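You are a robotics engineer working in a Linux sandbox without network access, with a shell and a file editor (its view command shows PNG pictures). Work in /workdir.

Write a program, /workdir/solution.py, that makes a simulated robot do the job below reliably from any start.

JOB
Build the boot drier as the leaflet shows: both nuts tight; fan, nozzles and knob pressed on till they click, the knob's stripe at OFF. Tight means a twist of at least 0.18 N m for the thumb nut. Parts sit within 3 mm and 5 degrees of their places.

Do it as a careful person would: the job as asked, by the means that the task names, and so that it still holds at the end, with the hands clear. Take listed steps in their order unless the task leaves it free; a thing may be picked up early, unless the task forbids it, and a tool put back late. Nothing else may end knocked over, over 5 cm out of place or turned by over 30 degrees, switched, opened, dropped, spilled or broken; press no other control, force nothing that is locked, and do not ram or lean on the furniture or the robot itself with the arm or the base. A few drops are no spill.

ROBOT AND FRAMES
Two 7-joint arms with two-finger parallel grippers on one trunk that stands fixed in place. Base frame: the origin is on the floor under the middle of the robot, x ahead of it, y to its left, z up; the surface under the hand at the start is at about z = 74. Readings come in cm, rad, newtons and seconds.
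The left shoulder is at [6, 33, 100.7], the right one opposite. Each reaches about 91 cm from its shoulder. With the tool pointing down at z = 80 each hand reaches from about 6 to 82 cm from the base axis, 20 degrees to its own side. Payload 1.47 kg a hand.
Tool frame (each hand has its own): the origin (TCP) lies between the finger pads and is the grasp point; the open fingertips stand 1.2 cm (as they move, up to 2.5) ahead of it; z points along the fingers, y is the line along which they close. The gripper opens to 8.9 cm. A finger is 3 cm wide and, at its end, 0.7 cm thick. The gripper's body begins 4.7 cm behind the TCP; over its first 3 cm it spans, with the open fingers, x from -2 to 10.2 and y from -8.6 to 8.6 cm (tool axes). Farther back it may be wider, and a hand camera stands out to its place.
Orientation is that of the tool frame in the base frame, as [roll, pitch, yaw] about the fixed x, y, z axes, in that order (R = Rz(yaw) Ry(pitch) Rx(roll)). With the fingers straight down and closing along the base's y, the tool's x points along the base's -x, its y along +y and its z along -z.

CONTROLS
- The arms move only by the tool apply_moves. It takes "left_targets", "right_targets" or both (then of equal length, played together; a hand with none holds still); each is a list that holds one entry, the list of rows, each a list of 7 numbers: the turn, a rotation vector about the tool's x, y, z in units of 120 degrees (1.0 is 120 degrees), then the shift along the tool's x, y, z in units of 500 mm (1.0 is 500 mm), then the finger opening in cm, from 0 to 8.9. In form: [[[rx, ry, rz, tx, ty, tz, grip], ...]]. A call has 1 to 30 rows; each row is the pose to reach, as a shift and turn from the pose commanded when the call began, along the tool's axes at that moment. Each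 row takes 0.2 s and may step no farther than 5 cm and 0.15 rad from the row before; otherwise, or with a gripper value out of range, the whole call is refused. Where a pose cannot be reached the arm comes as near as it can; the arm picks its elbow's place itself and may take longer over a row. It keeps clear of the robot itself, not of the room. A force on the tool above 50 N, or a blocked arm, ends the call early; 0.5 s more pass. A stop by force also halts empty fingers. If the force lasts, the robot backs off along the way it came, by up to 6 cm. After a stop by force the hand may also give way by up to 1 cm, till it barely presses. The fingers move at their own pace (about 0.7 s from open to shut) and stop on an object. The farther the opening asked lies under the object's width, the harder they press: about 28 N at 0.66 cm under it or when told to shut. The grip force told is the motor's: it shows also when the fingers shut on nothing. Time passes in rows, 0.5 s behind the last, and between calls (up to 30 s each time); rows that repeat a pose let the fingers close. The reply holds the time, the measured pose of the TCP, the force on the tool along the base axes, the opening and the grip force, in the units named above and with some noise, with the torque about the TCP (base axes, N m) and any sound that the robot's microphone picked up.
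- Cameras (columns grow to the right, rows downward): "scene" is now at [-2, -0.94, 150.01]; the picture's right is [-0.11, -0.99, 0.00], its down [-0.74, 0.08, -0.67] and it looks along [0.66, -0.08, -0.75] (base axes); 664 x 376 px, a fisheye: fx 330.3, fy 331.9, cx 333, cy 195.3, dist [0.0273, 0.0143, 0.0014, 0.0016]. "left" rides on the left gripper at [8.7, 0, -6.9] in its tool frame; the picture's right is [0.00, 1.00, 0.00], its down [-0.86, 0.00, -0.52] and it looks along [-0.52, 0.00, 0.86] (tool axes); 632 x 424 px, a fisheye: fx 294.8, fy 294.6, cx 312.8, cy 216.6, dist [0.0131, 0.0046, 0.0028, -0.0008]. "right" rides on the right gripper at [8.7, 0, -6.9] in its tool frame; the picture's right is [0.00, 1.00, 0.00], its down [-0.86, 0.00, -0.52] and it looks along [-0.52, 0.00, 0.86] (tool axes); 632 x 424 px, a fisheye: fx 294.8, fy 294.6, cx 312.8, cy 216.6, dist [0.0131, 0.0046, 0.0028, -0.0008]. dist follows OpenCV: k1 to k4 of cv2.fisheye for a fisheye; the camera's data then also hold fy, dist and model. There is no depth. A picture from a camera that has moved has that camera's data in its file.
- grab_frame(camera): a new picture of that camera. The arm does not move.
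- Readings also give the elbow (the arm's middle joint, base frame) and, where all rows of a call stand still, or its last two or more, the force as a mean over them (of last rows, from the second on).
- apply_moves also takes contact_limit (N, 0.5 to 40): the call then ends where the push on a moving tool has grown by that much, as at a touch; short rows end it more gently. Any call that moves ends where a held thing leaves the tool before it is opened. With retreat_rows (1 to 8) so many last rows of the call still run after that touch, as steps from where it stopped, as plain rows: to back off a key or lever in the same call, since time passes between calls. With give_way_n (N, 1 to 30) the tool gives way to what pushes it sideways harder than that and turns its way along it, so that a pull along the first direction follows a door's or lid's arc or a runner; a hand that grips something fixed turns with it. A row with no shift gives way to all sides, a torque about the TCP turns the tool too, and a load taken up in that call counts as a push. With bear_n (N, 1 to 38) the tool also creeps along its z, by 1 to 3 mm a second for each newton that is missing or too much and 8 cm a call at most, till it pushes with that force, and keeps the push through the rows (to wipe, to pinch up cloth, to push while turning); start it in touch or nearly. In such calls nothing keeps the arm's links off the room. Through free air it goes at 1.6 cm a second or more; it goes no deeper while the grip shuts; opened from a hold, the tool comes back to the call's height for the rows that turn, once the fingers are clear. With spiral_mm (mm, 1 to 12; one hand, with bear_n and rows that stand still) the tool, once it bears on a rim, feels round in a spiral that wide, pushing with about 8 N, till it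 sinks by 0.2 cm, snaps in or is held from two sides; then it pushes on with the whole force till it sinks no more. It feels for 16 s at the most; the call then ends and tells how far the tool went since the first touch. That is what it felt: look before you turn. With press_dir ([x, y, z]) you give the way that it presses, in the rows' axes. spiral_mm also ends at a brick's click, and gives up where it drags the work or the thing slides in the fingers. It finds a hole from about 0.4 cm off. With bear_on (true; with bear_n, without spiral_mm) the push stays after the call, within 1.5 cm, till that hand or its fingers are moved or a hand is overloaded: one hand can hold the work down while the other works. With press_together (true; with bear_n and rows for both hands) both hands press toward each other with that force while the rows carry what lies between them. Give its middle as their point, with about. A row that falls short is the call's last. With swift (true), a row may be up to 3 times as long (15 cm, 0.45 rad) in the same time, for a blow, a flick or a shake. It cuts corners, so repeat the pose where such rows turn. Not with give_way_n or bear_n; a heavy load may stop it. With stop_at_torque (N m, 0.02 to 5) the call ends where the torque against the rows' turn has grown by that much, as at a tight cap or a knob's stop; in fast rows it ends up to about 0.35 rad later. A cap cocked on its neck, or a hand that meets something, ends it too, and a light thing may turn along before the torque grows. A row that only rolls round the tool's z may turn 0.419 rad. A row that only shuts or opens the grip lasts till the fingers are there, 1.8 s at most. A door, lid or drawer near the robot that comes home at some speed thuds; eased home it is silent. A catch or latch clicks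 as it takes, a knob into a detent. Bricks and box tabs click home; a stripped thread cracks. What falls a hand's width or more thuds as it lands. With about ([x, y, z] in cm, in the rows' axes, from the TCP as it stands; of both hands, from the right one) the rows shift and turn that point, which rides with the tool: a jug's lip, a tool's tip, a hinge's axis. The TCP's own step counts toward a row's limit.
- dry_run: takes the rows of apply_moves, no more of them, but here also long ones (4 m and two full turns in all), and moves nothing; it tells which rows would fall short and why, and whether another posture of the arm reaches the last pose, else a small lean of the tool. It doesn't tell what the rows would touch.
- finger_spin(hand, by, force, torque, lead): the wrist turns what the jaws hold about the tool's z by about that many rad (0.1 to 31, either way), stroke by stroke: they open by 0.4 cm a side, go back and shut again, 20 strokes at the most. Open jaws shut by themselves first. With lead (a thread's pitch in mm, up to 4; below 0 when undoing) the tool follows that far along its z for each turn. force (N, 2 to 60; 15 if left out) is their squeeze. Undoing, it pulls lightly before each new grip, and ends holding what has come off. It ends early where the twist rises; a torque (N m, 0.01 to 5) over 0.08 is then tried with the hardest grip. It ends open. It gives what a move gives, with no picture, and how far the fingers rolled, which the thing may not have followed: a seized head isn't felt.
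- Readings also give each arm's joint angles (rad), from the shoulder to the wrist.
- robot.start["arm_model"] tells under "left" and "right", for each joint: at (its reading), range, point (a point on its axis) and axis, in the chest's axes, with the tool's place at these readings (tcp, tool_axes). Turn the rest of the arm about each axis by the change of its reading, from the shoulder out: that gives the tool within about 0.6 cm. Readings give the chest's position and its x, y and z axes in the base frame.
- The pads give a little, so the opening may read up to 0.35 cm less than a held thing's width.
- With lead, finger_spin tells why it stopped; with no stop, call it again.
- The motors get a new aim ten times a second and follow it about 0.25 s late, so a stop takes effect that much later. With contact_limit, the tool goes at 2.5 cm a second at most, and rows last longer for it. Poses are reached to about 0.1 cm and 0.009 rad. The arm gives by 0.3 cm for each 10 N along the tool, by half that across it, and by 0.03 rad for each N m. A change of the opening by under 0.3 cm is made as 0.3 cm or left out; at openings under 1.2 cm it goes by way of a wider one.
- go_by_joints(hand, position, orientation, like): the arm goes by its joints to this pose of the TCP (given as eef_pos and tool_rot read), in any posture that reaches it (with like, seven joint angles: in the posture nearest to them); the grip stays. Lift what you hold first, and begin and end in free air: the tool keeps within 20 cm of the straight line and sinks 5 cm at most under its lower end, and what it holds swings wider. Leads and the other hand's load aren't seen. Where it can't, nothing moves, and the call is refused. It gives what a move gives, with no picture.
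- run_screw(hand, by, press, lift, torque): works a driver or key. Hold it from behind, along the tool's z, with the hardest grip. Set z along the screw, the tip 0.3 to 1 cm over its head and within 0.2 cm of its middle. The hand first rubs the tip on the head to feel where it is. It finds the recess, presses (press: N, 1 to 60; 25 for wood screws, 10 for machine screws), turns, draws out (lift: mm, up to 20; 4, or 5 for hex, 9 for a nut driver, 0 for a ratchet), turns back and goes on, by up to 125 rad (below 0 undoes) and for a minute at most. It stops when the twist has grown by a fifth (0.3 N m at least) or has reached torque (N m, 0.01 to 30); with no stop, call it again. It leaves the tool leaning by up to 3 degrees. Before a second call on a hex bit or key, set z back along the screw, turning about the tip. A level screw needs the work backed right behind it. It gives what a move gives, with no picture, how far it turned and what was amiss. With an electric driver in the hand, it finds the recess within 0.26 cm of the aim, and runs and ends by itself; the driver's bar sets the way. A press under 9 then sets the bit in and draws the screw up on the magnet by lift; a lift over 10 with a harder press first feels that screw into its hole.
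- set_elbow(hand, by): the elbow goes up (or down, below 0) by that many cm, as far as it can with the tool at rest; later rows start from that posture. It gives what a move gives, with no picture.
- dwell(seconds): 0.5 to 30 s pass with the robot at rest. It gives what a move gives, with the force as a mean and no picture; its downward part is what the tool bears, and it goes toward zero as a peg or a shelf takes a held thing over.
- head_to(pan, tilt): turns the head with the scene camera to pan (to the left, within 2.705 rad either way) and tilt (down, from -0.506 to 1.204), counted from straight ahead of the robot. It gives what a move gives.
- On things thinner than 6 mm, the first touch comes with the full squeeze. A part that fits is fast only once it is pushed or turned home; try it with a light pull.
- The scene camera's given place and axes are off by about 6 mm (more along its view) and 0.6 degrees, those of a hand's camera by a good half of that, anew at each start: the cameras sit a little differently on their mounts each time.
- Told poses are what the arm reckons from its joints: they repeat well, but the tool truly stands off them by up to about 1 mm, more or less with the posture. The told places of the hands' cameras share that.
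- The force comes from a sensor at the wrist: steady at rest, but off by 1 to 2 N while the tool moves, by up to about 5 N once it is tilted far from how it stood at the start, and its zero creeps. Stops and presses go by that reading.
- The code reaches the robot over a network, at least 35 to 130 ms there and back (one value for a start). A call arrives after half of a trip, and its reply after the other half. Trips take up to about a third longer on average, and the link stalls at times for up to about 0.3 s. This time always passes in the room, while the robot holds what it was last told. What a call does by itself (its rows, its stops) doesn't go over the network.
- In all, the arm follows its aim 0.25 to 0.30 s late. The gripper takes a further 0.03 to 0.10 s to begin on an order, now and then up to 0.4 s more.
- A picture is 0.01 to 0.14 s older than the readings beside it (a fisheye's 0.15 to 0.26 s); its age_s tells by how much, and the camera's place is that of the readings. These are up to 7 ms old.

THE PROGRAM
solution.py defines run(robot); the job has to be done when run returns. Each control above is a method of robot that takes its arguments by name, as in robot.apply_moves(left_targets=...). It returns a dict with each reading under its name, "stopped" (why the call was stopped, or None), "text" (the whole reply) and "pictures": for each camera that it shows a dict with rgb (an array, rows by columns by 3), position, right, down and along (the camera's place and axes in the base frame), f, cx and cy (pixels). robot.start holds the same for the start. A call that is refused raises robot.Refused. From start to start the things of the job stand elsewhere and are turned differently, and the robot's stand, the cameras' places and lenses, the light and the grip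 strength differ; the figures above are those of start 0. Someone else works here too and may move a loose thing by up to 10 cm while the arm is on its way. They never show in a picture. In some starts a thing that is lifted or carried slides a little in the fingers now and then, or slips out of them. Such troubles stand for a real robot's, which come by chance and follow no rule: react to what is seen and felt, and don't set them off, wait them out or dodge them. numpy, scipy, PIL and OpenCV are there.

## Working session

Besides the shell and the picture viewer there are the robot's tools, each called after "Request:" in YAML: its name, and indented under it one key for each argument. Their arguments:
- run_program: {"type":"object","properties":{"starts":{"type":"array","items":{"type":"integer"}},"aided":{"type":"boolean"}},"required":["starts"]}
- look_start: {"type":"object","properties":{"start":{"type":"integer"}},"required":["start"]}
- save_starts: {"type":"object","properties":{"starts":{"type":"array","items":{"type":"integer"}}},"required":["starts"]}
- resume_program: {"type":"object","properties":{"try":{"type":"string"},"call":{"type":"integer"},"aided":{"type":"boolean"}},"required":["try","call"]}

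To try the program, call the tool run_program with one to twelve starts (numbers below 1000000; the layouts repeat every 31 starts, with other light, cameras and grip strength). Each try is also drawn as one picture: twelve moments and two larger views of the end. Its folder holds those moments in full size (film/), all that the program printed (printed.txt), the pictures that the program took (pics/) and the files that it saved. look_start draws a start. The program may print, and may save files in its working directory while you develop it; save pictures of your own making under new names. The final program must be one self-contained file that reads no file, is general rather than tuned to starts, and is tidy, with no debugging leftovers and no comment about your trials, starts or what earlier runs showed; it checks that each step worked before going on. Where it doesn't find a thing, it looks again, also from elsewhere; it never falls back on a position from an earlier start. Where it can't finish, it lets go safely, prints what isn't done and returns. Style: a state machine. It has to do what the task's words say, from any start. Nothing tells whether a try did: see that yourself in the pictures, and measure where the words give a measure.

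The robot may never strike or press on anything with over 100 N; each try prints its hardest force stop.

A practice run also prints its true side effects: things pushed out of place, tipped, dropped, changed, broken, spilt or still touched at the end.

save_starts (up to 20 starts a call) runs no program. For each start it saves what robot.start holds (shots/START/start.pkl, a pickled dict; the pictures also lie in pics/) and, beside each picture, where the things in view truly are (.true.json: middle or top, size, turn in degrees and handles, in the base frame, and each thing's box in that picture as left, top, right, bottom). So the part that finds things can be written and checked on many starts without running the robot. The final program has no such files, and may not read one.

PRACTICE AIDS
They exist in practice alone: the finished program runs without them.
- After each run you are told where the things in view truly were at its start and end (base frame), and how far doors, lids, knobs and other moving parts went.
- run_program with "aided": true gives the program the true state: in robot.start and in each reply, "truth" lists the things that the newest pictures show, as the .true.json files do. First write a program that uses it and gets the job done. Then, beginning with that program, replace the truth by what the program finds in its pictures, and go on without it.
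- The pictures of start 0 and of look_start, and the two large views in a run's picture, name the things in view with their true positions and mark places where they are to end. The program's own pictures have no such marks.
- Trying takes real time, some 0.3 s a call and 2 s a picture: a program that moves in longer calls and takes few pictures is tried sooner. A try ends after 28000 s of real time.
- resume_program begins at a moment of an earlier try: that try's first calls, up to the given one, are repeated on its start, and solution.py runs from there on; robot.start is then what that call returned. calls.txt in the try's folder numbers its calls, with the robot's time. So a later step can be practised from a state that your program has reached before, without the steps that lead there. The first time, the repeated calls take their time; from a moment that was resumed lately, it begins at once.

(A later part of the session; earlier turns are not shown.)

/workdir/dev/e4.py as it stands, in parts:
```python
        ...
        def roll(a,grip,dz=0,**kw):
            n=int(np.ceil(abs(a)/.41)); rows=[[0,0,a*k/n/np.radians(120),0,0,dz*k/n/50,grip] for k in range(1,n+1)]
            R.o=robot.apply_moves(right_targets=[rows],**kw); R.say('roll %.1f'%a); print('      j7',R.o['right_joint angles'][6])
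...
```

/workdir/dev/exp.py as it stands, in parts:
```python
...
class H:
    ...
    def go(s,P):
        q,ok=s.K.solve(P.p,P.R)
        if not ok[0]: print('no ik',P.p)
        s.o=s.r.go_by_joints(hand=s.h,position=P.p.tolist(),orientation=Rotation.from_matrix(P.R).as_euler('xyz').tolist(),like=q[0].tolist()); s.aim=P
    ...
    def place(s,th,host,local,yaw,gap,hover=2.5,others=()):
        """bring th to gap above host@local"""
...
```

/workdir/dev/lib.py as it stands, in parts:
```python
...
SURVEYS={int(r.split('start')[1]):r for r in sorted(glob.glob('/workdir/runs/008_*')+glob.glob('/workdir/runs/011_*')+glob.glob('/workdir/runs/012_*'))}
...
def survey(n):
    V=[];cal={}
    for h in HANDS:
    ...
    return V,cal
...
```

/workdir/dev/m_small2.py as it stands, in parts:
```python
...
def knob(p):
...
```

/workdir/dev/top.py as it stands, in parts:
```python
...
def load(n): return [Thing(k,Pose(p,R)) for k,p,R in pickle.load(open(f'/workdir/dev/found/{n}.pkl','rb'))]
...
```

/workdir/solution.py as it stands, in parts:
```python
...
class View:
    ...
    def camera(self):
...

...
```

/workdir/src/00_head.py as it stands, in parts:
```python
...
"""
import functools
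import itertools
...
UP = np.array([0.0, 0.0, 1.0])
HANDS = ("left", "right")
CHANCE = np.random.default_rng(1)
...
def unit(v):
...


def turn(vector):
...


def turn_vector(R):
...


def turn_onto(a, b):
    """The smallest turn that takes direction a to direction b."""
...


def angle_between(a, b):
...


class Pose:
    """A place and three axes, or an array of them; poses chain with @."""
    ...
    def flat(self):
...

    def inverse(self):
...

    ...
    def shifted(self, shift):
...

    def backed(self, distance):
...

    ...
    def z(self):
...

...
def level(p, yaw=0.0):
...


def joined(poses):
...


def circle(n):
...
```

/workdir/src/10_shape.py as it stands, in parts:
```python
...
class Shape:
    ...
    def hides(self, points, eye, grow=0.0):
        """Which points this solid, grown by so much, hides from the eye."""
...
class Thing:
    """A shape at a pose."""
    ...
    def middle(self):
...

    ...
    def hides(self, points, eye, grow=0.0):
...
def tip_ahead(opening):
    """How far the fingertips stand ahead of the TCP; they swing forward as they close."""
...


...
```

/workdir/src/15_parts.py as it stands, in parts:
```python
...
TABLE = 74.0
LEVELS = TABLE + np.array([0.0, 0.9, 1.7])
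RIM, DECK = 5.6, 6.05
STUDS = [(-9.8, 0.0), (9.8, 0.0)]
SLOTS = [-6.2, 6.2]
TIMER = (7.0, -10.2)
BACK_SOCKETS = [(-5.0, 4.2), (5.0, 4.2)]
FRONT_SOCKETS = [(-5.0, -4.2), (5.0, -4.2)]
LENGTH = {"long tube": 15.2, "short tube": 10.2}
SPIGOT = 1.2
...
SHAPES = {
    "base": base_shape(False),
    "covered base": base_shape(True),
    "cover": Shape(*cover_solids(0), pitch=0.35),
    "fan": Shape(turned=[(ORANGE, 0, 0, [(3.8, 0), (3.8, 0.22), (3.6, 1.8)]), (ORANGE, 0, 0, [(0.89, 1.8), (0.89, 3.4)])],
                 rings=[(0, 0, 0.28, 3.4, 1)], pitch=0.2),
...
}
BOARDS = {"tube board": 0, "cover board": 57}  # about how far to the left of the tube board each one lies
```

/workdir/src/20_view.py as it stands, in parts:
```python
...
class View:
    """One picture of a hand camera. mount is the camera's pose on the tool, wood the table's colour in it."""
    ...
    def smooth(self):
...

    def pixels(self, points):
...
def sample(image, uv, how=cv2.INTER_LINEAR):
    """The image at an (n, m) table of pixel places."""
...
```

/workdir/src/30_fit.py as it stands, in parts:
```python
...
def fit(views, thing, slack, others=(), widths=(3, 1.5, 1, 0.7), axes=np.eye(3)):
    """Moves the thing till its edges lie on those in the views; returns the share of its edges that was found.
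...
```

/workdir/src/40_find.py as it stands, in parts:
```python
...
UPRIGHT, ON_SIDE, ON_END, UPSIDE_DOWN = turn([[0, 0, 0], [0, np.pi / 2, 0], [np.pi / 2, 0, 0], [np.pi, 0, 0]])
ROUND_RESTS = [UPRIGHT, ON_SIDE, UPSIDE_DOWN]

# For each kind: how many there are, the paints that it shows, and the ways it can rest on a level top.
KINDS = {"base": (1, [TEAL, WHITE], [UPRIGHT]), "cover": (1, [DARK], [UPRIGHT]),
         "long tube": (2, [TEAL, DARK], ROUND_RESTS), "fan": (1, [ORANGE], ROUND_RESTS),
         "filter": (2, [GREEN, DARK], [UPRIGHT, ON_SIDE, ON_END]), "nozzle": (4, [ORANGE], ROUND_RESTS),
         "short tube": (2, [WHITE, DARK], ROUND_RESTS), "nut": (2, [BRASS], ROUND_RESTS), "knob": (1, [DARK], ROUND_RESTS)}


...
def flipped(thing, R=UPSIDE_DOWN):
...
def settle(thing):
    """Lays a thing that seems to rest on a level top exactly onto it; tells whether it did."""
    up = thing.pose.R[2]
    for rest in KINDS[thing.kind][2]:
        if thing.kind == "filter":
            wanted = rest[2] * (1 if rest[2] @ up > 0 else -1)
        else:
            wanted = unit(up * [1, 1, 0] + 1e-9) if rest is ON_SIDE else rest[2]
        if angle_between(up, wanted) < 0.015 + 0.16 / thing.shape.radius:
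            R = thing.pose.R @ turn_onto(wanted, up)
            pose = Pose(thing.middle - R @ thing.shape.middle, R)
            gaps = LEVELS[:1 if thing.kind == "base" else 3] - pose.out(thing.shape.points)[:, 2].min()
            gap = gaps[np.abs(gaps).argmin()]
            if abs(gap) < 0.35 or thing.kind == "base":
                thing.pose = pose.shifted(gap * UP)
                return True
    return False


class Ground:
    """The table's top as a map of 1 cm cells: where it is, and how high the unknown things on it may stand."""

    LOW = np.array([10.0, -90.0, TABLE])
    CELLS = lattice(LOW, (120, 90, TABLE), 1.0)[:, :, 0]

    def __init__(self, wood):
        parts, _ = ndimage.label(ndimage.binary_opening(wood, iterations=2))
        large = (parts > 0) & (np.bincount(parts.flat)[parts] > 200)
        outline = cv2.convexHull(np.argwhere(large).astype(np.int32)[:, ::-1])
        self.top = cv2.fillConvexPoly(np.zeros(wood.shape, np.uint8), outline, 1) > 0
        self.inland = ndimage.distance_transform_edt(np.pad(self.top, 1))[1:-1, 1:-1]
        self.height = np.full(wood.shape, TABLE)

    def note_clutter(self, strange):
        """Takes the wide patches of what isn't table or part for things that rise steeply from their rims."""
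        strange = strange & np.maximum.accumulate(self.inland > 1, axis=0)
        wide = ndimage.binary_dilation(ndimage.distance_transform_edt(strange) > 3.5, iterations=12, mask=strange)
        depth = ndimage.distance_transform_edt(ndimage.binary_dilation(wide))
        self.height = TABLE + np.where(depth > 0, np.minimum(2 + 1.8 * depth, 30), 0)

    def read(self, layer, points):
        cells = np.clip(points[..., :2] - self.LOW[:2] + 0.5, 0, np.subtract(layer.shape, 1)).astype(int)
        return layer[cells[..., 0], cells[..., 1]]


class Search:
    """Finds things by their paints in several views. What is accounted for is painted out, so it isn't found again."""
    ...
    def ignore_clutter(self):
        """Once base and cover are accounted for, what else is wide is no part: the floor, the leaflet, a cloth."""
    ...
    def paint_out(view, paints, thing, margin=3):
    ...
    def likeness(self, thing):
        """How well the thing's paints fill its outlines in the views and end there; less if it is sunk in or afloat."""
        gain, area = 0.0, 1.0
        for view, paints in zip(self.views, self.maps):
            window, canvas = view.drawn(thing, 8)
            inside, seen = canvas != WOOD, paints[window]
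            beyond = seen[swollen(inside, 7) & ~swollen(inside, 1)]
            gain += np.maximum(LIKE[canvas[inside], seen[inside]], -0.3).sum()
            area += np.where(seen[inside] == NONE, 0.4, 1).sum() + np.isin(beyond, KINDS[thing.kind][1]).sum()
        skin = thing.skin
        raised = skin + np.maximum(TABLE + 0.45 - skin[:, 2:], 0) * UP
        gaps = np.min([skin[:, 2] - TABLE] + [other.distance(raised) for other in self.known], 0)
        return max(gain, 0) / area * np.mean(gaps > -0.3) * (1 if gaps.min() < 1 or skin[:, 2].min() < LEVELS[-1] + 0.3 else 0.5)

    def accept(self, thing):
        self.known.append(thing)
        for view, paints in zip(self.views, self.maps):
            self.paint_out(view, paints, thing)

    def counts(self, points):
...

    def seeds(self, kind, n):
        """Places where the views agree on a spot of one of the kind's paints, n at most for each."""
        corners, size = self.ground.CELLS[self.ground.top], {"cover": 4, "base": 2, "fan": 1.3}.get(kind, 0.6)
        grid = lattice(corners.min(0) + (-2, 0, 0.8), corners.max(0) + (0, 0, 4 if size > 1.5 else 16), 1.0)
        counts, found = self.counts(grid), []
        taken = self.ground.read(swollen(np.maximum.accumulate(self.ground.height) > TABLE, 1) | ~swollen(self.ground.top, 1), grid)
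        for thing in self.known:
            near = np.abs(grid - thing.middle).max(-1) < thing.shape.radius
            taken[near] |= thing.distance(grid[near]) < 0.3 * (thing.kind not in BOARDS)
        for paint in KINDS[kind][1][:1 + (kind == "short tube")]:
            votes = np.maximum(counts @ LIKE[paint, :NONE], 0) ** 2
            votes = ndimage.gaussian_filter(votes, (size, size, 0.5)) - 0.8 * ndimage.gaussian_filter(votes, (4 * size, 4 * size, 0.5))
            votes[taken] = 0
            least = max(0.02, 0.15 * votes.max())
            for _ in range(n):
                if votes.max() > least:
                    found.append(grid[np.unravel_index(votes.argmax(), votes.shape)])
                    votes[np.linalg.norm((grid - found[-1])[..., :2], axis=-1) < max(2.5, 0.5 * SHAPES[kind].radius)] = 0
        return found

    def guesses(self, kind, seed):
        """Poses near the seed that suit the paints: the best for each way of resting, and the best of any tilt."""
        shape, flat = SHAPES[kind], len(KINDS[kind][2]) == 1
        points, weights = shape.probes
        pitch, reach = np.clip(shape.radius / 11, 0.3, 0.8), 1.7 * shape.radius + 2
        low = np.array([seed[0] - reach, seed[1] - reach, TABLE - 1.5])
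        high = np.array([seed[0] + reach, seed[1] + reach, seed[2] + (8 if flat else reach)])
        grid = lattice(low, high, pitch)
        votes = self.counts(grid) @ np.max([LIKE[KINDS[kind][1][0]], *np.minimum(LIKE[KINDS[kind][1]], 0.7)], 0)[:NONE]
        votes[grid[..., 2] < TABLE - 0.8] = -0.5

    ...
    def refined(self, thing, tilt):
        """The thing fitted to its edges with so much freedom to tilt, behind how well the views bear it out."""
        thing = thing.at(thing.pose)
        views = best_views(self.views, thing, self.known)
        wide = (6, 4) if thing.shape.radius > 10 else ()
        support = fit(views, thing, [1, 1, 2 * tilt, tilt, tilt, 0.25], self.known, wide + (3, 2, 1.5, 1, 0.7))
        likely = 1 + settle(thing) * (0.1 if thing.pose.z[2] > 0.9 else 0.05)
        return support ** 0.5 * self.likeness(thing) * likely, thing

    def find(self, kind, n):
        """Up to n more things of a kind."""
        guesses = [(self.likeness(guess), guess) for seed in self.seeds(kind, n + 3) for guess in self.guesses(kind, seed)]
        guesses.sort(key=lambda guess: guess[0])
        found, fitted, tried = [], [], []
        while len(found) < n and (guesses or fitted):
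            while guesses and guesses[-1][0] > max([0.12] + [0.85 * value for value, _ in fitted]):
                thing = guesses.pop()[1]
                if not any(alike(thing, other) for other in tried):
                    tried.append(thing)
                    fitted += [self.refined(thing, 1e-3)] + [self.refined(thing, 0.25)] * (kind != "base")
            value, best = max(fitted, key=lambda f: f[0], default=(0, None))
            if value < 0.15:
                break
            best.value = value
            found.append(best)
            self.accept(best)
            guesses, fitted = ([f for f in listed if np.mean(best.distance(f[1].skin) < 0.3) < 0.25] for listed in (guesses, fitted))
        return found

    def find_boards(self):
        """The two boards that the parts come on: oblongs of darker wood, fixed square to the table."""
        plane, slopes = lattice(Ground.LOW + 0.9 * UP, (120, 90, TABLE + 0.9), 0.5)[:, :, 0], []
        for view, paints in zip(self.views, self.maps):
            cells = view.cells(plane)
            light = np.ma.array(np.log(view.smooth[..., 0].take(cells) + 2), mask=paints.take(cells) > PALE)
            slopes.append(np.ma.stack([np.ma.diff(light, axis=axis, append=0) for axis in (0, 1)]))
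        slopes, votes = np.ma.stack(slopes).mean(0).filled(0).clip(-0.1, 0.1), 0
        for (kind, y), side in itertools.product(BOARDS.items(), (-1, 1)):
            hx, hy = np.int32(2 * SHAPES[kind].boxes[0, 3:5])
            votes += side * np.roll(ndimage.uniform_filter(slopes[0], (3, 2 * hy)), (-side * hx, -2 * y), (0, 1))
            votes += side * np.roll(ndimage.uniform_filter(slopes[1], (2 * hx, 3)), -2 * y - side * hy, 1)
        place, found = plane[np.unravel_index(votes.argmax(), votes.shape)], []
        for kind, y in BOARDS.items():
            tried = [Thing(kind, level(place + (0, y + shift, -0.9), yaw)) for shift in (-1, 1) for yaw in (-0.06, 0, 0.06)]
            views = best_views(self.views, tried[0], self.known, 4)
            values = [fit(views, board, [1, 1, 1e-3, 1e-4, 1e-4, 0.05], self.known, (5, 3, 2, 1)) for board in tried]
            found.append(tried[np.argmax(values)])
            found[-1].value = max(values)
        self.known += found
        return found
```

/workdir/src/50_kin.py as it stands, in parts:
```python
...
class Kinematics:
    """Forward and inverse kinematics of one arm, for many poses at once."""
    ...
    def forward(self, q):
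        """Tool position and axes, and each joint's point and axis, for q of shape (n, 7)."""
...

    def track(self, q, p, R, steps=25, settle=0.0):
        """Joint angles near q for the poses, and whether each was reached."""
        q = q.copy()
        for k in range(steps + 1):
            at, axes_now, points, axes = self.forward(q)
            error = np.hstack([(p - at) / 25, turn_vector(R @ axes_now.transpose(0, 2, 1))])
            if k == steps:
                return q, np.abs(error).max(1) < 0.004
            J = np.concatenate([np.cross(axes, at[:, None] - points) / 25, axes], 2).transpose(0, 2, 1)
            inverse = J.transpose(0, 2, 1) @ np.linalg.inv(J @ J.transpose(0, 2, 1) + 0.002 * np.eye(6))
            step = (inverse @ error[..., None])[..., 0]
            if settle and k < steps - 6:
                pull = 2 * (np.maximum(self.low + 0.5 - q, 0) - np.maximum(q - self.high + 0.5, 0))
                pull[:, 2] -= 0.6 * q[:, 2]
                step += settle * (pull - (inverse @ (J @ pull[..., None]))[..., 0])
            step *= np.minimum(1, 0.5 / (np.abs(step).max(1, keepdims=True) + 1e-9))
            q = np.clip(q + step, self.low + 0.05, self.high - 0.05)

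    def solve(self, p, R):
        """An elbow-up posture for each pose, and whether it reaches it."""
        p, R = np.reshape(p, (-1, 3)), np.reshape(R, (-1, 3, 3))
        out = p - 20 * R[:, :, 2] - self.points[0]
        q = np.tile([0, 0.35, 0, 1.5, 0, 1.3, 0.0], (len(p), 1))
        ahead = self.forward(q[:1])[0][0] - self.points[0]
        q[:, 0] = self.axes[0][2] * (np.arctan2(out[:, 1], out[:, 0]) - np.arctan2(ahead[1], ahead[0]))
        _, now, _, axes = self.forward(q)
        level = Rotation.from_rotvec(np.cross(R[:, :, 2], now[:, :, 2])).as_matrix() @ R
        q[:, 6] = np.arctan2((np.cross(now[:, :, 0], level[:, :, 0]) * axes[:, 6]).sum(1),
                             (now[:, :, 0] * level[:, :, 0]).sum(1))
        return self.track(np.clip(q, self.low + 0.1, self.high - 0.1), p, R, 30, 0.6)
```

```bash
cd /workdir
python3 - <<'EOF'
import re
p='/workdir/src/40_find.py'; s=open(p).read()
s=s.replace('''# For each kind: how many there are, the paints that it shows, and the ways it can rest on a level top.
KINDS = {"base": (1, [TEAL, WHITE], [UPRIGHT]), "cover": (1, [DARK], [UPRIGHT]),
         "long tube": (2, [TEAL, DARK], ROUND_RESTS), "fan": (1, [ORANGE], ROUND_RESTS),
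         "filter": (2, [GREEN, DARK], [UPRIGHT, ON_SIDE, ON_END]), "nozzle": (4, [ORANGE], ROUND_RESTS),
         "short tube": (2, [WHITE, DARK], ROUND_RESTS), "nut": (2, [BRASS], ROUND_RESTS), "knob": (1, [DARK], ROUND_RESTS)}
''','''# The paints that each kind shows, large and plain kinds first, and the ways it can rest on a level top.
COLOURS = {"base": [TEAL, WHITE], "covered base": [TEAL, WHITE, DARK], "cover": [DARK], "long tube": [TEAL, DARK],
           "fan": [ORANGE], "filter": [GREEN, DARK], "nozzle": [ORANGE], "short tube": [WHITE, DARK], "nut": [BRASS],
           "knob": [DARK]}
RESTS = {**dict.fromkeys(COLOURS, ROUND_RESTS), **dict.fromkeys([*BASES, "cover"], [UPRIGHT]),
         "filter": [UPRIGHT, ON_SIDE, ON_END]}
''')
s=s.replace('KINDS[thing.kind][2]','RESTS[thing.kind]').replace('KINDS[kind][2]','RESTS[kind]').replace('KINDS[thing.kind][1]','COLOURS[thing.kind]').replace('KINDS[kind][1]','COLOURS[kind]')
s=s.replace('thing.kind == "base"','thing.kind in BASES').replace('kind == "base"','kind in BASES').replace('kind != "base"','kind not in BASES')
s=s.replace('''class Ground:''','''def turn_to_stripe(views, knob):
    """Turns the knob about its axis till its stripe lies where the views show the lightest streak on its top."""
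    angles = circle(180)
    streaks = knob.pose.out(level(2 * UP, angles).out(np.outer(np.linspace(-0.4, -1.1, 6), (1, 0, 0))))
    facing = [view for view in views if unit(view.camera.p - knob.middle) @ knob.pose.z > 0.25]
    if facing:
        light = sum(sample(view.smooth[..., 1], view.pixels(streaks)).mean(1) for view in facing)
        light = np.maximum(light - (light.max() + np.median(light)) / 2, 0)
        knob.pose = knob.pose @ level(0 * UP, np.angle(light @ np.exp(1j * angles)))


class Ground:''')
s=s.replace('''        self.top = cv2.fillConvexPoly(np.zeros(wood.shape, np.uint8), outline, 1) > 0
''','''        self.bare, self.top = wood, cv2.fillConvexPoly(np.zeros(wood.shape, np.uint8), outline, 1) > 0
''')
s=s.replace('''        self.known.append(thing)
        for view, paints in zip(self.views, self.maps):
            self.paint_out(view, paints, thing)
''','''        self.known.append(thing)
        for view, paints in zip(self.views, self.maps) if thing.kind not in BOARDS else ():
            self.paint_out(view, paints, thing)
''')
s=s.replace('''    def seeds(self, kind, n):
        """Places where the views agree on a spot of one of the kind's paints, n at most for each."""
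        corners, size = self.ground.CELLS[self.ground.top], {"cover": 4, "base": 2, "fan": 1.3}.get(kind, 0.6)
        grid =''','''    def seeds(self, kind, n, near):
        """Places where the views agree on a spot of one of the kind's paints, n at most for each."""
        size = {"cover": 4, "base": 2, "covered base": 2, "fan": 1.3}.get(kind, 0.6)
        corners = self.ground.CELLS[self.ground.top]
        if near:
            corners = np.r_[near.middle[:2], TABLE] + np.outer((-1, 1), 1 - UP) * (11 + near.shape.radius)
        grid =''')
s=s.replace('''        wide = (6, 4) if thing.shape.radius > 10 else ()
''','''        wide = (6, 4) if thing.shape.radius > 10 else ()
        if thing.kind == "knob":
            fit(views, thing, [1, 1, 2 * tilt, tilt, tilt, 0.25], self.known, (3, 2))
            turn_to_stripe(views, thing)
''')
s=s.replace('''    def find(self, kind, n):
        """Up to n more things of a kind."""
        guesses = [(self.likeness(guess), guess) for seed in self.seeds(kind, n + 3) for guess in self.guesses(kind, seed)]
        guesses.sort(key=lambda guess: guess[0])
''','''    def find(self, kind, n, near=None):
        """Up to n more things of a kind, on the whole table or near to where one was."""
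        guesses = [guess for seed in self.seeds(kind, 2 if near else n + 3, near) for guess in self.guesses(kind, seed)]
        guesses += [near, flipped(near), *self.guesses(kind, near.middle)] if near else []
        guesses = sorted([(self.likeness(guess), guess) for guess in guesses], key=lambda guess: guess[0])
''')
s=s.replace("            best.value = value\n","").replace("            found[-1].value = max(values)\n","")
open(p,'w').write(s)
p='/workdir/src/15_parts.py'; s=open(p).read()
s=s.replace('BOARDS = {','BASES = ("base", "covered base")\nBOARDS = {')
open(p,'w').write(s)
EOF
cat > src/55_holds.py <<'EOF'
# ---------------------------------------------------------------- ways to hold the parts

DOWN = turn([0, np.pi, 0])  # the tool's axes with the fingers straight down
PLAY = 1.2  # how much wider than a part the fingers open for it
BACK = 5.5  # how far the fingers stand back from a part before and after holding it


@functools.lru_cache(maxsize=None)
def gripper_balls(opening):
    """Balls (x, y, z, radius) that enclose fingers, body, camera and wrist with some margin."""
    finger = [(x, y, 0, 0.12) for x in np.linspace(-1.5, 1.5, 5) for y in (0, 0.76)]
    finger += [(x, 0.38 + 0.04 * k, -0.5 - 0.7 * k, 0.5 + 0.05 * k) for x in (-1.1, -0.4, 0.4, 1.1) for k in range(6)]
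    finger += [(x, 0.8, z, 1.15) for x in (-0.7, 0.7) for z in (-5, -6.5)]
    finger += [(0, 1.9, -5.1, 1.3), (0, 1.9, -6.6, 1.3), (0, 3.4, -6.6, 1.5), (0, 3.4, -7.8, 1.5)]
    finger = np.add(finger, (0, opening / 2, tip_ahead(opening), 0))
    body = [(0, y, -7, 3.3) for y in (-3.2, 0, 3.2)] + [(0, y, z, 4.8) for y in (-2, 2) for z in (-11, -14)]
    body += [(-4.6, 0, -10, 2.8), (6.3, 0, -10, 2.4), (9, 0, -8, 2.8)] + [(0, 0, z, 5.3) for z in (-19, -24, -29)]
    return np.vstack([finger, finger * (1, -1, 1, 1), body])


def pinches(cost, width, point, tilts, depth, offset=0.0, frame=UPRIGHT):
    """Holds that close along the frame's y on a point that the tips pass by depth, tilted by so many degrees."""
    point = point * UP if np.isscalar(point) else point
    return [(cost, width, Pose(point, frame @ turn([0, tilt, 0]) @ DOWN) @ Pose((offset, 0, depth - tip_ahead(width))))
            for tilt in np.radians(tilts)]


class Holds:
    """Ways to hold a part, each a cost, a width and a tool pose in its frame, and the turns that leave it the same."""

    def __init__(self, twins, ways):
        cost, width, tools = zip(*ways)
        self.twins, self.cost, self.width, self.tools = twins, np.array(cost), np.array(width), joined(tools)
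        self.balls = np.array([gripper_balls(min(w + PLAY, WIDE)) for w in width])


@functools.lru_cache(maxsize=None)
def holds_of(kind):
    shape, any_tilt, slight = SHAPES[kind], range(-165, 181, 15), (0, -12, 12, -24, 24)
    across, lengthwise = turn(np.pi / 2 * UP), np.roll(np.eye(3), 1, axis=0)
    twins = level(0 * UP, circle(24))
    if kind == "nozzle":
        ways = pinches(0, 3.6, 2.8, any_tilt, 1.2) + pinches(0.5, 3.6, 2.8, any_tilt, 0.6)
        ways += [way for yaw in circle(2) for way in pinches(1, 4.8, 2.4, [0], 1.1, frame=lengthwise @ turn(yaw * UP))]
    elif kind in LENGTH:
        ways = pinches(0, 2.78, LENGTH[kind] - 3, any_tilt, 1.5) + pinches(0.6, 2.78, LENGTH[kind] - 3, any_tilt, 0.45)
        ways += pinches(0.6, 2.78, LENGTH[kind] / 2 + 0.5, any_tilt, 0.85)
    elif kind == "fan":
        ways = pinches(0, 1.78, 2.7, [0], 0.7) + pinches(0.6, 1.78, 3.0, slight[1:], 0.35)
        ways += pinches(3, 7.3, 1.2, any_tilt, 0.6)
    elif kind == "nut":
        ways = [way for offset in (0, -0.6, 0.6) for way in pinches(2 * abs(offset), 2.54, 1.0, any_tilt, 0.45, offset)]
        ways += pinches(1.5, 2.54, 1.0, any_tilt, 0.2)
    elif kind == "knob":
        ways = [way for offset in (0, -0.6, 0.6) for frame in twins.R
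                for way in pinches(2 * abs(offset), 2.68, 1.3, any_tilt, 0.4, offset, frame)]
        twins = twins[:1]
    elif kind == "filter":
        ways = [way for y in (0, -3.5, 3.5) for way in pinches(abs(y) / 3, 1.4, (0, y, 3.5), range(-60, 61, 15), 0.7, 0, across)]
        for y, tilt in itertools.product((-4.5, 4.5), np.arange(-45, 46, 15)):
            depth = (0.45 - 1.5 * abs(np.sin(np.radians(tilt)))) / np.cos(np.radians(tilt))
            ways += pinches(1 + abs(tilt) / 45, 4.45, (0, y, 2.225), [tilt], depth, 0, lengthwise)
        twins = Pose(shape.middle, turn(np.pi * np.eye(4, 3, -1))) @ Pose(-shape.middle)
    elif kind == "base":
        ways = [way for side, yaw in itertools.product((-1, 1), circle(2)) for way in
                pinches(0, 0.4, (0, 7.3 * side, 4.9), slight, 0.6, 0, turn(yaw * UP))
                + pinches(0.5, 0.4, (11.3 * side, -4, 4.9), slight, 0.6, 0, across @ turn(yaw * UP))]
        twins = twins[:1]
    else:
        handle = 1.6 + RIM * (kind in BASES)
        ways = [way for frame in turn(np.outer(circle(2), UP)) for way in
                pinches(0, 1.3, handle, [0], 0.8, 0, frame) + pinches(0.5, 1.3, handle, slight[1:], 0.35, 0, frame)
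                + pinches(1.5, 4.2, handle, slight, 0.35, 0, across @ frame)]
        twins = twins[:1] if kind in BASES else twins[::12]

    def fits(cost, width, tool):
        balls = gripper_balls(min(width + PLAY, WIDE))
        return (shape.distance(tool.out(balls[:, :3])) > balls[:, 3]).all()

    return Holds(twins, [way for way in ways if fits(*way)])
EOF
cat > src/60_site.py <<'EOF'
# ---------------------------------------------------------------- the job and how far it has come

# places: where the parts sit on the base; entry: how far above its place a part meets what takes it;
# push: the force that seats it; clicks: whether it snaps home; rest: how far above its place it is let go.
Step = collections.namedtuple("Step", "places entry push clicks rest", defaults=(False, 0.0))
LEAFLET = {
    "fan": Step([(0, 0, 1.8)], 0.9, 25, True),
    "filter": Step([(x, 0, 0.9) for x in SLOTS], 4.7, 8),
    "cover": Step([(0, 0, RIM)], 2.0, 8),
    "nut": Step([(*at, DECK) for at in STUDS], 1.55, 6, rest=0.7),
    "knob": Step([(*TIMER, 3.95)], 1.1, 25, True),
    "long tube": Step([(*at, DECK) for at in BACK_SOCKETS], 2.5, 10),
    "short tube": Step([(*at, DECK) for at in FRONT_SOCKETS], 2.5, 10),
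    "nozzle": Step([(*at, DECK + length - SPIGOT) for sockets, length in zip((BACK_SOCKETS, FRONT_SOCKETS), LENGTH.values())
                    for at in sockets], 1.3, 25, True),
}


class Seat(Thing):
    """A part at its place in the drier; it rides with the base. A nut fills its seat before it is done."""

    def __init__(self, kind, base, place):
        self.kind, self.shape, self.base, self.place = kind, SHAPES[kind], base, Pose(place)
        self.filled = self.done = False

    @property
    def pose(self):
        return self.base.pose @ self.place


class Site:
    """What is known of the table: its top, the boards, the base with its seats, and the loose parts."""

    def __init__(self):
        self.ground, self.boards, self.loose = Ground(np.ones(Ground.CELLS.shape[:2], bool)), [], []
        self.base = Thing("base", Pose())
        self.seats = [Seat(kind, self.base, place) for kind, step in LEAFLET.items() for place in step.places]

    def drier(self):
        """The base and what shows of the parts in it."""
        hidden = ("fan", "filter", "cover") if self.base.kind == "covered base" else ()
        return [self.base] + [seat for seat in self.seats if seat.filled and seat.kind not in hidden]

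    def things(self, *but):
        return [thing for thing in self.boards + self.drier() + self.loose if thing not in but]

    def next_seats(self):
        """The seats that the leaflet's next step has still to fill."""
        left = [seat for seat in self.seats if not seat.done]
        return [seat for seat in left if seat.kind == left[0].kind]

    def fill(self, seat):
        seat.filled, seat.done = True, seat.kind != "nut"
        if seat.kind == "cover":
            self.base.kind, self.base.shape = "covered base", SHAPES["covered base"]

    def take_stock(self, views):
        """Finds the base, the boards and the loose parts anew; tells whether the base was found."""
        search = Search(views)
        found = search.find(self.base.kind, 1, self.base if self.boards else None) or search.find(self.base.kind, 1)
        if not found:
            return False
        self.base.pose, self.loose = found[0].pose, []
        for seat in self.drier()[1:]:
            search.accept(seat)
        for kind in [kind for kind in COLOURS if kind in LEAFLET]:
            wanted = sum(seat.kind == kind and not seat.filled for seat in self.seats)
            self.loose += search.find(kind, wanted) if wanted else []
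            if kind == "cover":
                search.ignore_clutter()
                self.ground, self.boards = search.ground, search.find_boards()
        return True

    def find_again(self, part, views):
        """Updates a loose part's pose from close views; tells whether they show it."""
        search = Search(views, self.ground)
        for other in self.things(part):
            search.accept(other)
        found = search.find(part.kind, 1, part)
        part.pose = found[0].pose if found else part.pose
        return bool(found)

    def gap(self, thing, others):
        return min([other.distance(thing.skin).min() for other in others if other is not thing], default=np.inf)

    def room(self, points, things):
        """How far points are from the table, from what is unknown on it and from the things; exact up to 9 cm."""
        room = points[..., 2] - self.ground.read(self.ground.height, points)
        for thing in things:
            skin = thing.skin
            near = ((points > skin.min(0) - 9) & (points < skin.max(0) + (9, 9, 7))).all(-1)
            room[near] = np.minimum(room[near], thing.distance(points[near]))
        return room

    def overhung(self, thing, but):
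        """Whether a loose part lies in the way straight up from the thing."""
        path = thing.skin + np.multiply.outer((1.0, 3.0, 6.0), UP)[:, None]
        return any(other.distance(path).min() < -0.15 for other in self.loose if other not in but)

    def spots(self, part, n):
        """The part at free and level places, n for each way of resting, each with what speaks against the place."""
        ground, shape, found = self.ground, part.shape, []
        others = [thing for thing in self.things(part) if thing not in self.boards]
        cells = ground.CELLS[(ground.inland > 4) & ground.bare]
        cells = cells[(cells[:, 0] < 68) & (np.abs(cells[:, 1]) < 56)]
        outline = shape.points[CHANCE.choice(len(shape.points), 80)] - shape.middle
        for rest, risk in zip(RESTS[part.kind], (0, 2, 3)):
            places = CHANCE.choice(cells, 600)
            places[self.room(places + 0.5 * UP, self.boards) < 0, 2] = LEVELS[1]
            poses = Pose(places - ((shape.points - shape.middle) @ rest[2]).min() * UP,
                         level(0 * UP, CHANCE.uniform(0, 7, 600)).R @ rest)
            foot = poses.out(outline + 1.2 * unit(outline))
            foot[..., 2] = places[:, 2:] + 0.3
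            even = (np.abs(self.room(foot, self.boards) - 0.3) < 0.05) & (ground.read(ground.inland, foot) > 2)
            even = even.all(1) & (ground.read(ground.bare, foot).mean(1) > 0.8)
            room = np.min([other.distance(foot + 2 * UP).min(1) for other in others], 0)
            against = risk + 6 * np.exp(-room / 3) + np.linalg.norm(places - (48, 0.7 * part.middle[1], TABLE), axis=1) / 25
            against[~even | (room < 2)] = np.inf
            for k in np.argsort(against + CHANCE.uniform(0, 0.5, 600))[:n]:
                drop = CHANCE.choice((0, 0.6)) * (shape.radius < 2.5)
                if against[k] < np.inf:
                    found.append((part.at((poses[k] @ Pose(-shape.middle)).shifted(drop * UP)), against[k] + 2 * drop))
        return found
EOF
cat > src/65_plan.py <<'EOF'
# ---------------------------------------------------------------- planning

CAMERA, SIGHT = np.array([8.7, 0, -6.9]), np.array([-0.517, 0, 0.856])  # a hand camera's place and line of sight
REGRASP = 5.0  # the cost of one more move of a part
MARGIN = 2.0  # the room that a move by joints leaves all round

# The arm takes the part, turned to its twin pose start, with the tool at hold in its frame and brings it to goal.
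Move = collections.namedtuple("Move", "arm part start goal seat hold width")


def leaning_tool(yaw, pitch):
    """Tool axes with the camera on the side that yaw points to and the fingers swung toward it by pitch."""
    return level(0 * UP, yaw + np.pi).R @ DOWN @ turn([0, pitch, 0])


class Stand:
    """A part at a pose, with the cost and the best twin pose of each hold there for each arm."""

    def __init__(self, planner, part, thing, holds, against=0.0, seat=None):
        self.part, self.against, self.seat, pose = part, against, seat, thing.pose
        if len(holds.twins) > 4 and abs(pose.z[2]) < 0.99:
            pose = pose @ level(0 * UP, np.arctan2(pose.R[2, 1], pose.R[2, 0]))
        self.poses = pose @ holds.twins
        tools = (self.poses[None] @ holds.tools[:, None]).flat()
        cost = planner.rate(tools, holds.balls.repeat(len(self.poses), 0), planner.site.things(part), BACK, 7)
        cost = cost.reshape(-1, len(self.poses)) + (np.inf if planner.site.overhung(thing, [part]) else 0)
        self.twin, self.cost = cost.argmin(1), cost.min(1) + np.tile(holds.cost, len(HANDS)) / 2


class Planner:
    """Chooses holds, moves, places to look from and ways through the air that the arms can reach and that hit nothing."""

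    def __init__(self, arms, site):
        self.arms, self.site, self.shunned = arms, site, []

    def room(self, tools, balls, things):
        return self.site.room(tools.out(balls[..., :3]), things) - balls[..., 3]

    def limb_room(self, arm, postures, things):
        """The room of forearm and hand, also from the trunk and from the side where the other arm rests."""
        tcp, _, joints, _ = arm.kinematics.forward(postures)
        forearm = joints[:, 3:4] + np.array([[0.4], [0.7], [1.0]]) * (joints[:, 5:6] - joints[:, 3:4])
        limb = np.concatenate([forearm, tcp[:, None]], 1)
        own = np.minimum(np.hypot(limb[..., 0], limb[..., 1]) - 22, 29 + arm.side * limb[..., 1])
        return np.minimum(self.site.room(forearm, things).min(1) - 7, own.min(1))

    def rate(self, tools, balls, things, back=0.0, lift=0.0):
        """The cost of tool poses for each arm, with the way back and the way up from them; endless if out of the question."""
        tilt = angle_between(tools.z, -UP)
        cost = np.where(tilt < 1.7, 1.3 * tilt ** 2 + 2 * np.maximum(-tools.R[:, 2, 0], 0), np.inf)
        for tool in self.shunned:
            cost += 4 * ((np.linalg.norm(tools.p - tool.p, axis=1) < 4) & ((tools.R * tool.R).sum((1, 2)) > 2.8))
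        ways = [tools] + [tools.backed(back), tools.shifted(lift * UP)] * (back > 0)
        balls = np.broadcast_to(balls, (len(tools),) + balls.shape[-2:])
        for way, weight in zip(ways, (4, 1, 1)):
            for some in np.array_split(np.flatnonzero(cost < np.inf), 1 + len(tools) // 1000):
                room = (self.room(way[some], balls[some], things) / (0.2 + 0.3 * balls[some, :, 3])).min(1, initial=9)
                cost[some] += np.where(room > 0, weight * np.exp(-np.abs(room)), np.inf)
        costs, some = np.tile(cost, (len(self.arms), 1)), cost < np.inf
        for arm, cost in zip(self.arms, costs) if some.any() else ():
            postures, reached = arm.kinematics.solve(tools[some])
            strain = np.where(reached & (self.limb_room(arm, postures, things) > 0), arm.kinematics.strain(postures), np.inf)
            for way in ways[1:]:
                further, reached = arm.kinematics.track(postures, way[some], 8)
                strain = np.maximum(strain, np.where(reached, arm.kinematics.strain(further), np.inf))
            cost[some] += strain
        return costs

    def first_move(self, holds, starts, spots, goals):
        """The cost of the best chain of up to three moves from a start by way of spots to a goal, and its first move."""
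        ends = spots + goals
        table, against = np.array([end.cost for end in ends]), np.array([end.against for end in ends])
        onward = np.where(np.arange(len(ends)) < len(spots), np.inf, against)
        for _ in range(2):
            further = np.min(table + onward[:, None], 0)
            onward[:len(spots)] = (REGRASP + against + np.min(table + further, 1))[:len(spots)]
        total = np.array([start.cost for start in starts])[:, None] + table + onward[:, None]
        s, e, k = np.unravel_index(total.argmin(), total.shape)
        start, end, (hand, hold) = starts[s], ends[e], divmod(k, len(holds.cost))
        move = Move(self.arms[hand], start.part, start.poses[start.twin[k]], end.poses[end.twin[k]], end.seat,
                    holds.tools[hold], holds.width[hold])
        return total.min(), move if total.min() < np.inf else None

    def spots(self, part, holds, n):
        return [Stand(self, part, thing, holds, against) for thing, against in self.site.spots(part, n)]

    def build_in(self, parts, seats):
        """The next move that brings one of the parts to one of the seats, if need be by way of the table."""
        holds, above = holds_of(parts[0].kind), LEAFLET[parts[0].kind].rest * UP
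        starts = [Stand(self, part, part, holds) for part in parts]
        nearest = min(parts, key=lambda part: self.site.gap(part, seats))
        goals = [Stand(self, nearest, seat.at(seat.pose.shifted(above)), holds, seat=seat) for seat in seats]
        cost, move = self.first_move(holds, starts, [], goals)
        easiest, spots = min(starts, key=lambda start: start.cost.min()), []
        for n, good_enough in ((5, 11), (12, 30)):
            if cost > good_enough and easiest.cost.min() < np.inf and min(goal.cost.min() for goal in goals) < np.inf:
                spots += self.spots(easiest.part, holds, n)
                cost, move = min((cost, move), self.first_move(holds, [easiest], spots, goals), key=lambda m: m[0])
        return move

    def set_aside(self, part):
        holds = holds_of(part.kind)
        spots = self.spots(part, holds, 6)
        return spots and self.first_move(holds, [Stand(self, part, part, holds)], [], spots)[1]

    def put_down(self, move, load):
        """The move changed so that it ends on the table, for the part as it now lies in the hand."""
        holds = Holds(holds_of(move.part.kind).twins, [(0, move.width, load.pose.inverse())])
        spots, hand = self.spots(move.part, holds, 25), self.arms.index(move.arm)
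        best = min(spots, key=lambda spot: spot.cost[hand] + spot.against, default=None)
        goal = best.poses[best.twin[hand]] if best and best.cost[hand] < np.inf else move.start
        return move._replace(goal=goal, seat=None)

    def spin(self, nut, things):
        """The cost, arm and tool pose for running down a nut: from straight above and with room all round."""
        tools = level(nut.p + (0.55 + tip_ahead(2.54)) * UP, circle(12)) @ Pose(R=DOWN)
        costs = self.rate(tools, gripper_balls(2.54 + PLAY), things, 3, 3)
        hand, k = np.unravel_index(costs.argmin(), costs.shape)
        free = self.room(tools, gripper_balls(2.54 + PLAY), things).min() > -0.3
        return costs.min() if free else np.inf, self.arms[hand], tools[k]

    def nuts_cost(self, base):
        return max(self.spin(base @ Pose((*at, DECK + LEAFLET["nut"].rest)), [])[0] for at in STUDS)

    def slide(self):
        """The shortest slide of the base that brings both studs within easy reach."""
        base, holds, options = self.site.base, holds_of(self.site.base.kind), []
        others = self.site.things(*self.site.drier())
        for way, length in itertools.product(np.radians(np.arange(135, 226, 15)), (2, 3, 4, 4.6, 6, 8)):
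            there = base.at(base.pose.shifted(length * np.array([np.cos(way), np.sin(way), 0])))
            if self.site.room(there.skin + 0.7 * UP, others).min() > 0.5:
                options.append((self.nuts_cost(there.pose) + length / 3 + 3 * (length > 5), there))
        cost, there = min(options, key=lambda option: option[0], default=(np.inf, None))
        if cost < self.nuts_cost(base.pose):
            return self.first_move(holds, [Stand(self, base, base, holds)], [], [Stand(self, base, there, holds)])[1]
        return None

    def lookouts(self, arm, turn_number):
        """Tool poses from which the arm's camera sees its half of the table; others on each of three turns."""
        shift, pitch = (((0, 0), 0.44), ((-7, 9), 0.44), ((-2, -2), 0.2))[turn_number % 3]
        eyes = np.add([(45, 3), (68, 3), (70, 24), (45, 24), (68, 46), (45, 46)], shift)
        R = leaning_tool(0.6 * arm.side * np.arctan2(eyes[:, 1] - 33, eyes[:, 0] - 6), pitch)
        tools = Pose(np.c_[eyes * (1, arm.side), np.full(len(eyes), TABLE + 43)] - R @ CAMERA, R)
        return tools[arm.kinematics.solve(tools)[1]]

    def viewpoints(self, thing):
        """An arm, and two tool poses from which its camera sees the thing close up from different sides."""
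        others, near = self.site.things(thing), 19 + 0.8 * thing.shape.radius
        R = np.concatenate([leaning_tool(circle(12), pitch) for pitch in (-0.2, 0.15, 0.5)] * 2)
        distance = np.repeat([near, near + 9], len(R) // 2)
        eyes = thing.middle - distance[:, None] * (R @ SIGHT)
        tools, points = Pose(eyes - R @ CAMERA, R), CHANCE.choice(thing.skin, 30)
        hidden = [np.any([other.hides(points + 0.3 * UP, eye) for other in others], 0).mean() for eye in eyes]
        costs = self.rate(tools, gripper_balls(WIDE), self.site.things(), 2, 2) + 8 * np.array(hidden) + distance / 8
        costs += [[0.5 * arm.resting] for arm in self.arms]
        apart = angle_between((R @ SIGHT)[:, None], R @ SIGHT)
        twist = np.linalg.norm(R[:, None] - R, axis=(2, 3))
        pairs = costs[:, :, None] + costs[:, None] + 8 * np.maximum(0.9 - apart, 0) + 0.4 * twist
        hand, first, second = np.unravel_index(pairs.argmin(), pairs.shape)
        return self.arms[hand], tools[[first, second]]

    def exits(self, arm, tool, posture, balls, things):
        """Poses in free air that straight moves lead to from a tool pose, each with its distance and its posture."""
        inward, lengths, found = unit((arm.kinematics.points[0] - tool.p) * (1 - UP)), np.r_[0:9:2, 11:30:4], []
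        for way in (UP, UP + 0.7 * inward):
            steps = tool.shifted(np.outer(lengths, way))
            postures, reached = arm.kinematics.track(np.tile(posture, (len(steps), 1)), steps, 15)
            room = np.minimum(self.room(steps, balls, things).min(1), self.limb_room(arm, postures, things) + MARGIN)
            easy = reached & (arm.kinematics.strain(postures) < np.inf) & (room > min(room[0], 0) - 0.2)
            passable = np.logical_and.accumulate(easy | (lengths == 0))
            found += [(lengths[k] * np.linalg.norm(way), steps[k], postures[k])
                      for k in np.flatnonzero(passable & (room > MARGIN)) if k or way is UP]
        return found

    def passes(self, arm, first, last, balls, things):
        """Whether the move by joints between two postures is free and keeps near to the straight line."""
        n = 2 + int(np.max(np.abs(last - first) * (70, 70, 50, 50, 30, 30, 14)) / 2.5)
        postures = np.linspace(first, last, n)
        tools = Pose(*arm.kinematics.forward(postures)[:2])
        straight = np.linalg.norm(tools.p - np.linspace(tools.p[0], tools.p[-1], n), axis=1).max() < 18
        return (straight and tools.p[:, 2].min() > tools.p[[0, -1], 2].min() - 4
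                and self.limb_room(arm, postures, things).min() > -2 and self.room(tools, balls, things).min() > MARGIN - 0.5)

    def ways(self, arm, goal):
        """Ways to a tool pose, shortest first: a pose to move straight to, then poses and postures to go to by joints."""
        balls, things = gripper_balls(round(arm.opening, 1)), self.site.things(arm.part)
        if arm.load:
            skin = arm.load.pose.out(CHANCE.choice(arm.load.shape.points, 120))
            balls = np.vstack([balls, np.c_[skin, np.full(len(skin), 0.3)]])
        starts = self.exits(arm, arm.pose, arm.joints, balls, things)
        ends = self.exits(arm, goal, arm.kinematics.solve(goal.flat())[0][0], balls, things)
        pairs = sorted(itertools.product(starts, ends), key=lambda pair: pair[0][0] + 1.5 * pair[1][0])
        for (_, leave, first), (_, enter, last) in pairs:
            if self.passes(arm, first, last, balls, things):
                yield leave, [(enter, last)]
        rest = arm.kinematics.solve(arm.rest.flat())[0][0]
        leaves = (leave for _, leave, first in starts if self.passes(arm, first, rest, balls, things))
        enters = ((enter, last) for _, enter, last in ends if self.passes(arm, rest, last, balls, things))
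        for leave, stop in zip(leaves, enters):
            yield leave, [(arm.rest, rest), stop]
EOF
python3 - <<'EOF'
p='/workdir/src/50_kin.py'; s=open(p).read()
s=s.replace('''    def track(self, q, p, R, steps=25, settle=0.0):
        """Joint angles near q for the poses, and whether each was reached."""
        q = q.copy()
''','''    def track(self, q, poses, steps, ease=0.0):
        """Joint angles near q for the poses, and whether each was reached; ease draws them away from their limits."""
''').replace("[(p - at) / 25, turn_vector(R @ axes_now.transpose(0, 2, 1))]","[(poses.p - at) / 25, turn_vector(poses.R @ axes_now.transpose(0, 2, 1))]")
s=s.replace("if settle and k","if ease and k").replace("step += settle *","step += ease *")
s=s.replace('''    def solve(self, p, R):
        """An elbow-up posture for each pose, and whether it reaches it."""
        p, R = np.reshape(p, (-1, 3)), np.reshape(R, (-1, 3, 3))
        out = p - 20 * R[:, :, 2] - self.points[0]
        q = np.tile([0, 0.35, 0, 1.5, 0, 1.3, 0.0], (len(p), 1))
''','''    def solve(self, poses):
        """An elbow-up posture for each pose, and whether it reaches it."""
        out = poses.backed(20).p - self.points[0]
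        q = np.tile([0, 0.35, 0, 1.5, 0, 1.3, 0.0], (len(poses), 1))
''').replace('''        level = Rotation.from_rotvec(np.cross(R[:, :, 2], now[:, :, 2])).as_matrix() @ R
        q[:, 6] = np.arctan2((np.cross(now[:, :, 0], level[:, :, 0]) * axes[:, 6]).sum(1),
                             (now[:, :, 0] * level[:, :, 0]).sum(1))
        return self.track(np.clip(q, self.low + 0.1, self.high - 0.1), p, R, 30, 0.6)
''','''        x = (turn_onto(poses.z, now[:, :, 2]) @ poses.R)[:, :, 0]
        q[:, 6] = np.arctan2((np.cross(now[:, :, 0], x) * axes[:, 6]).sum(1), (now[:, :, 0] * x).sum(1))
        return self.track(np.clip(q, self.low + 0.1, self.high - 0.1), poses, 24, 0.6)

    def strain(self, q):
        """What speaks against postures: joints near their limits, an elbow or a wrist that is nearly straight."""
        spare = np.minimum(q - self.low, self.high - q)
        strain = 8 * np.exp(-spare / 0.15).sum(1) + 4 * np.exp((0.62 - q[:, 3]) / 0.15) + np.exp(-np.abs(q[:, 5]) / 0.15)
        return np.where((spare.min(1) > 0.1) & (q[:, 3] > 0.62), strain + 0.03 * (q[:, [2, 4, 6]] ** 2).sum(1), np.inf)
''')
open(p,'w').write(s)
p='/workdir/src/00_head.py'; s=open(p).read()
s=s.replace("import functools","import collections\nimport functools")
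open(p,'w').write(s)
EOF
cat > src/70_arm.py <<'EOF'
class Snag(Exception):
    """Something didn't go as planned."""


class Arm:
    """One arm with its gripper and its camera."""

    def __init__(self, robot, hand):
        self.robot, self.hand, self.side, self.reply = robot, hand, 1 if hand == "left" else -1, robot.start
        self.kinematics = Kinematics(self.reply["arm_model"][hand], self.reply["chest position"], self.reply["chest axes"])
        self.rest, self.resting = Pose((38, 46 * self.side, TABLE + 36), leaning_tool(0, 0)), False
        self.aim, self.grip, self.camera = self.pose, WIDE, None
        self.part = self.load = None  # the part in the hand, and the same in the tool's frame

    @property
    def pose(self):
        return Pose(self.reply[self.hand + "_eef_pos"],
                    Rotation.from_euler("xyz", self.reply[self.hand + "_tool_rot"]).as_matrix())

    @property
    def joints(self):
        return np.array(self.reply[self.hand + "_joint angles"])

    @property
    def opening(self):
        return self.reply[self.hand + "_gripper_width"]

    def play(self, rows, goal, **options):
        """Runs rows of turns and shifts that end at the goal; tells whether nothing stopped them."""
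        rows = np.c_[np.divide(rows, [2 * np.pi / 3] * 3 + [50] * 3), np.full(len(rows), self.grip)]
        self.reply = self.robot.apply_moves(**{self.hand + "_targets": [rows.tolist()]}, **options)
        self.aim = self.pose if self.reply["stopped"] or goal is None else goal
        return not self.reply["stopped"]

    def try_move(self, goal, step=3.0, **options):
        way = self.aim.inverse() @ goal
        spin = turn_vector(way.R)
        n = min(28, 1 + int(max(np.linalg.norm(way.p) / step, np.linalg.norm(spin) / 0.13)))
        return self.play(np.outer(np.r_[1:n + 1, n] / n, np.r_[spin, way.p]), goal, **options)

    def move(self, goal, step=3.0, **options):
        """Moves the tool straight to the goal."""
        self.try_move(goal, step, **options)
        self.check_arrival(goal)

    def jump(self, goal, posture):
        """Goes to the goal by the joints."""
        angles = Rotation.from_matrix(goal.R.copy()).as_euler("xyz")
        self.reply = self.robot.go_by_joints(hand=self.hand, position=goal.p.tolist(), orientation=angles.tolist(),
                                             like=posture.tolist())
        self.aim, self.resting = self.pose if self.reply["stopped"] else goal, False
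        self.check_arrival(goal)

    def check_arrival(self, goal):
        if self.reply["stopped"]:
            raise Snag(f"the {self.hand} arm stopped: {self.reply['stopped']}")
        if np.linalg.norm(self.pose.p - goal.p) > 0.5 or np.linalg.norm(self.pose.R - goal.R) > 0.06:
            raise Snag(f"the {self.hand} arm fell short")

    def set_grip(self, opening):
        if opening != self.grip:
            self.grip = opening
            self.play(np.zeros((1, 6)), self.aim)

    def press(self, force):
        """Feels round for the way in and pushes straight down; tells whether there was a click."""
        self.play(np.zeros((2, 6)), None, bear_n=force, spiral_mm=3.5, press_dir=(-self.aim.R[2]).tolist())
        return self.clicked()

    def clicked(self):
        return any(sound in str(self.reply.get("heard")) for sound in ("snap", "click"))

    def spin(self, angle, torque):
        """Runs a nut down by about that angle; tells whether the twist reached the torque."""
        self.reply = self.robot.finger_spin(hand=self.hand, by=angle, force=15, torque=torque, lead=1.0)
        self.aim, self.grip = self.pose, self.opening
        return "torque asked" in str(self.reply["stopped"])

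    def shot(self):
        return self.robot.grab_frame(camera=self.hand)["pictures"][self.hand], self.pose, self.opening

    def look(self):
        return View(*self.shot(), *self.camera)
EOF
cat > dev/ground.py <<'EOF'
exec(open('/workdir/dev/lib.py').read())
for n in [int(a) for a in sys.argv[1:]] or SURVEYS:
    V,cal=survey(n); S=Search(V)
    for k,p,R in pickle.load(open(f'/workdir/dev/found/{n}.pkl','rb')):
        if k in('base','cover'): S.accept(Thing(k,Pose(p,R)))
    S.ignore_clutter(); pickle.dump(S.ground.__dict__,open(f'/workdir/dev/found/g{n}.pkl','wb'))
EOF
time python3 dev/ground.py
```

```text
real	0m20.530s
user	0m19.577s
sys	0m0.983s
```

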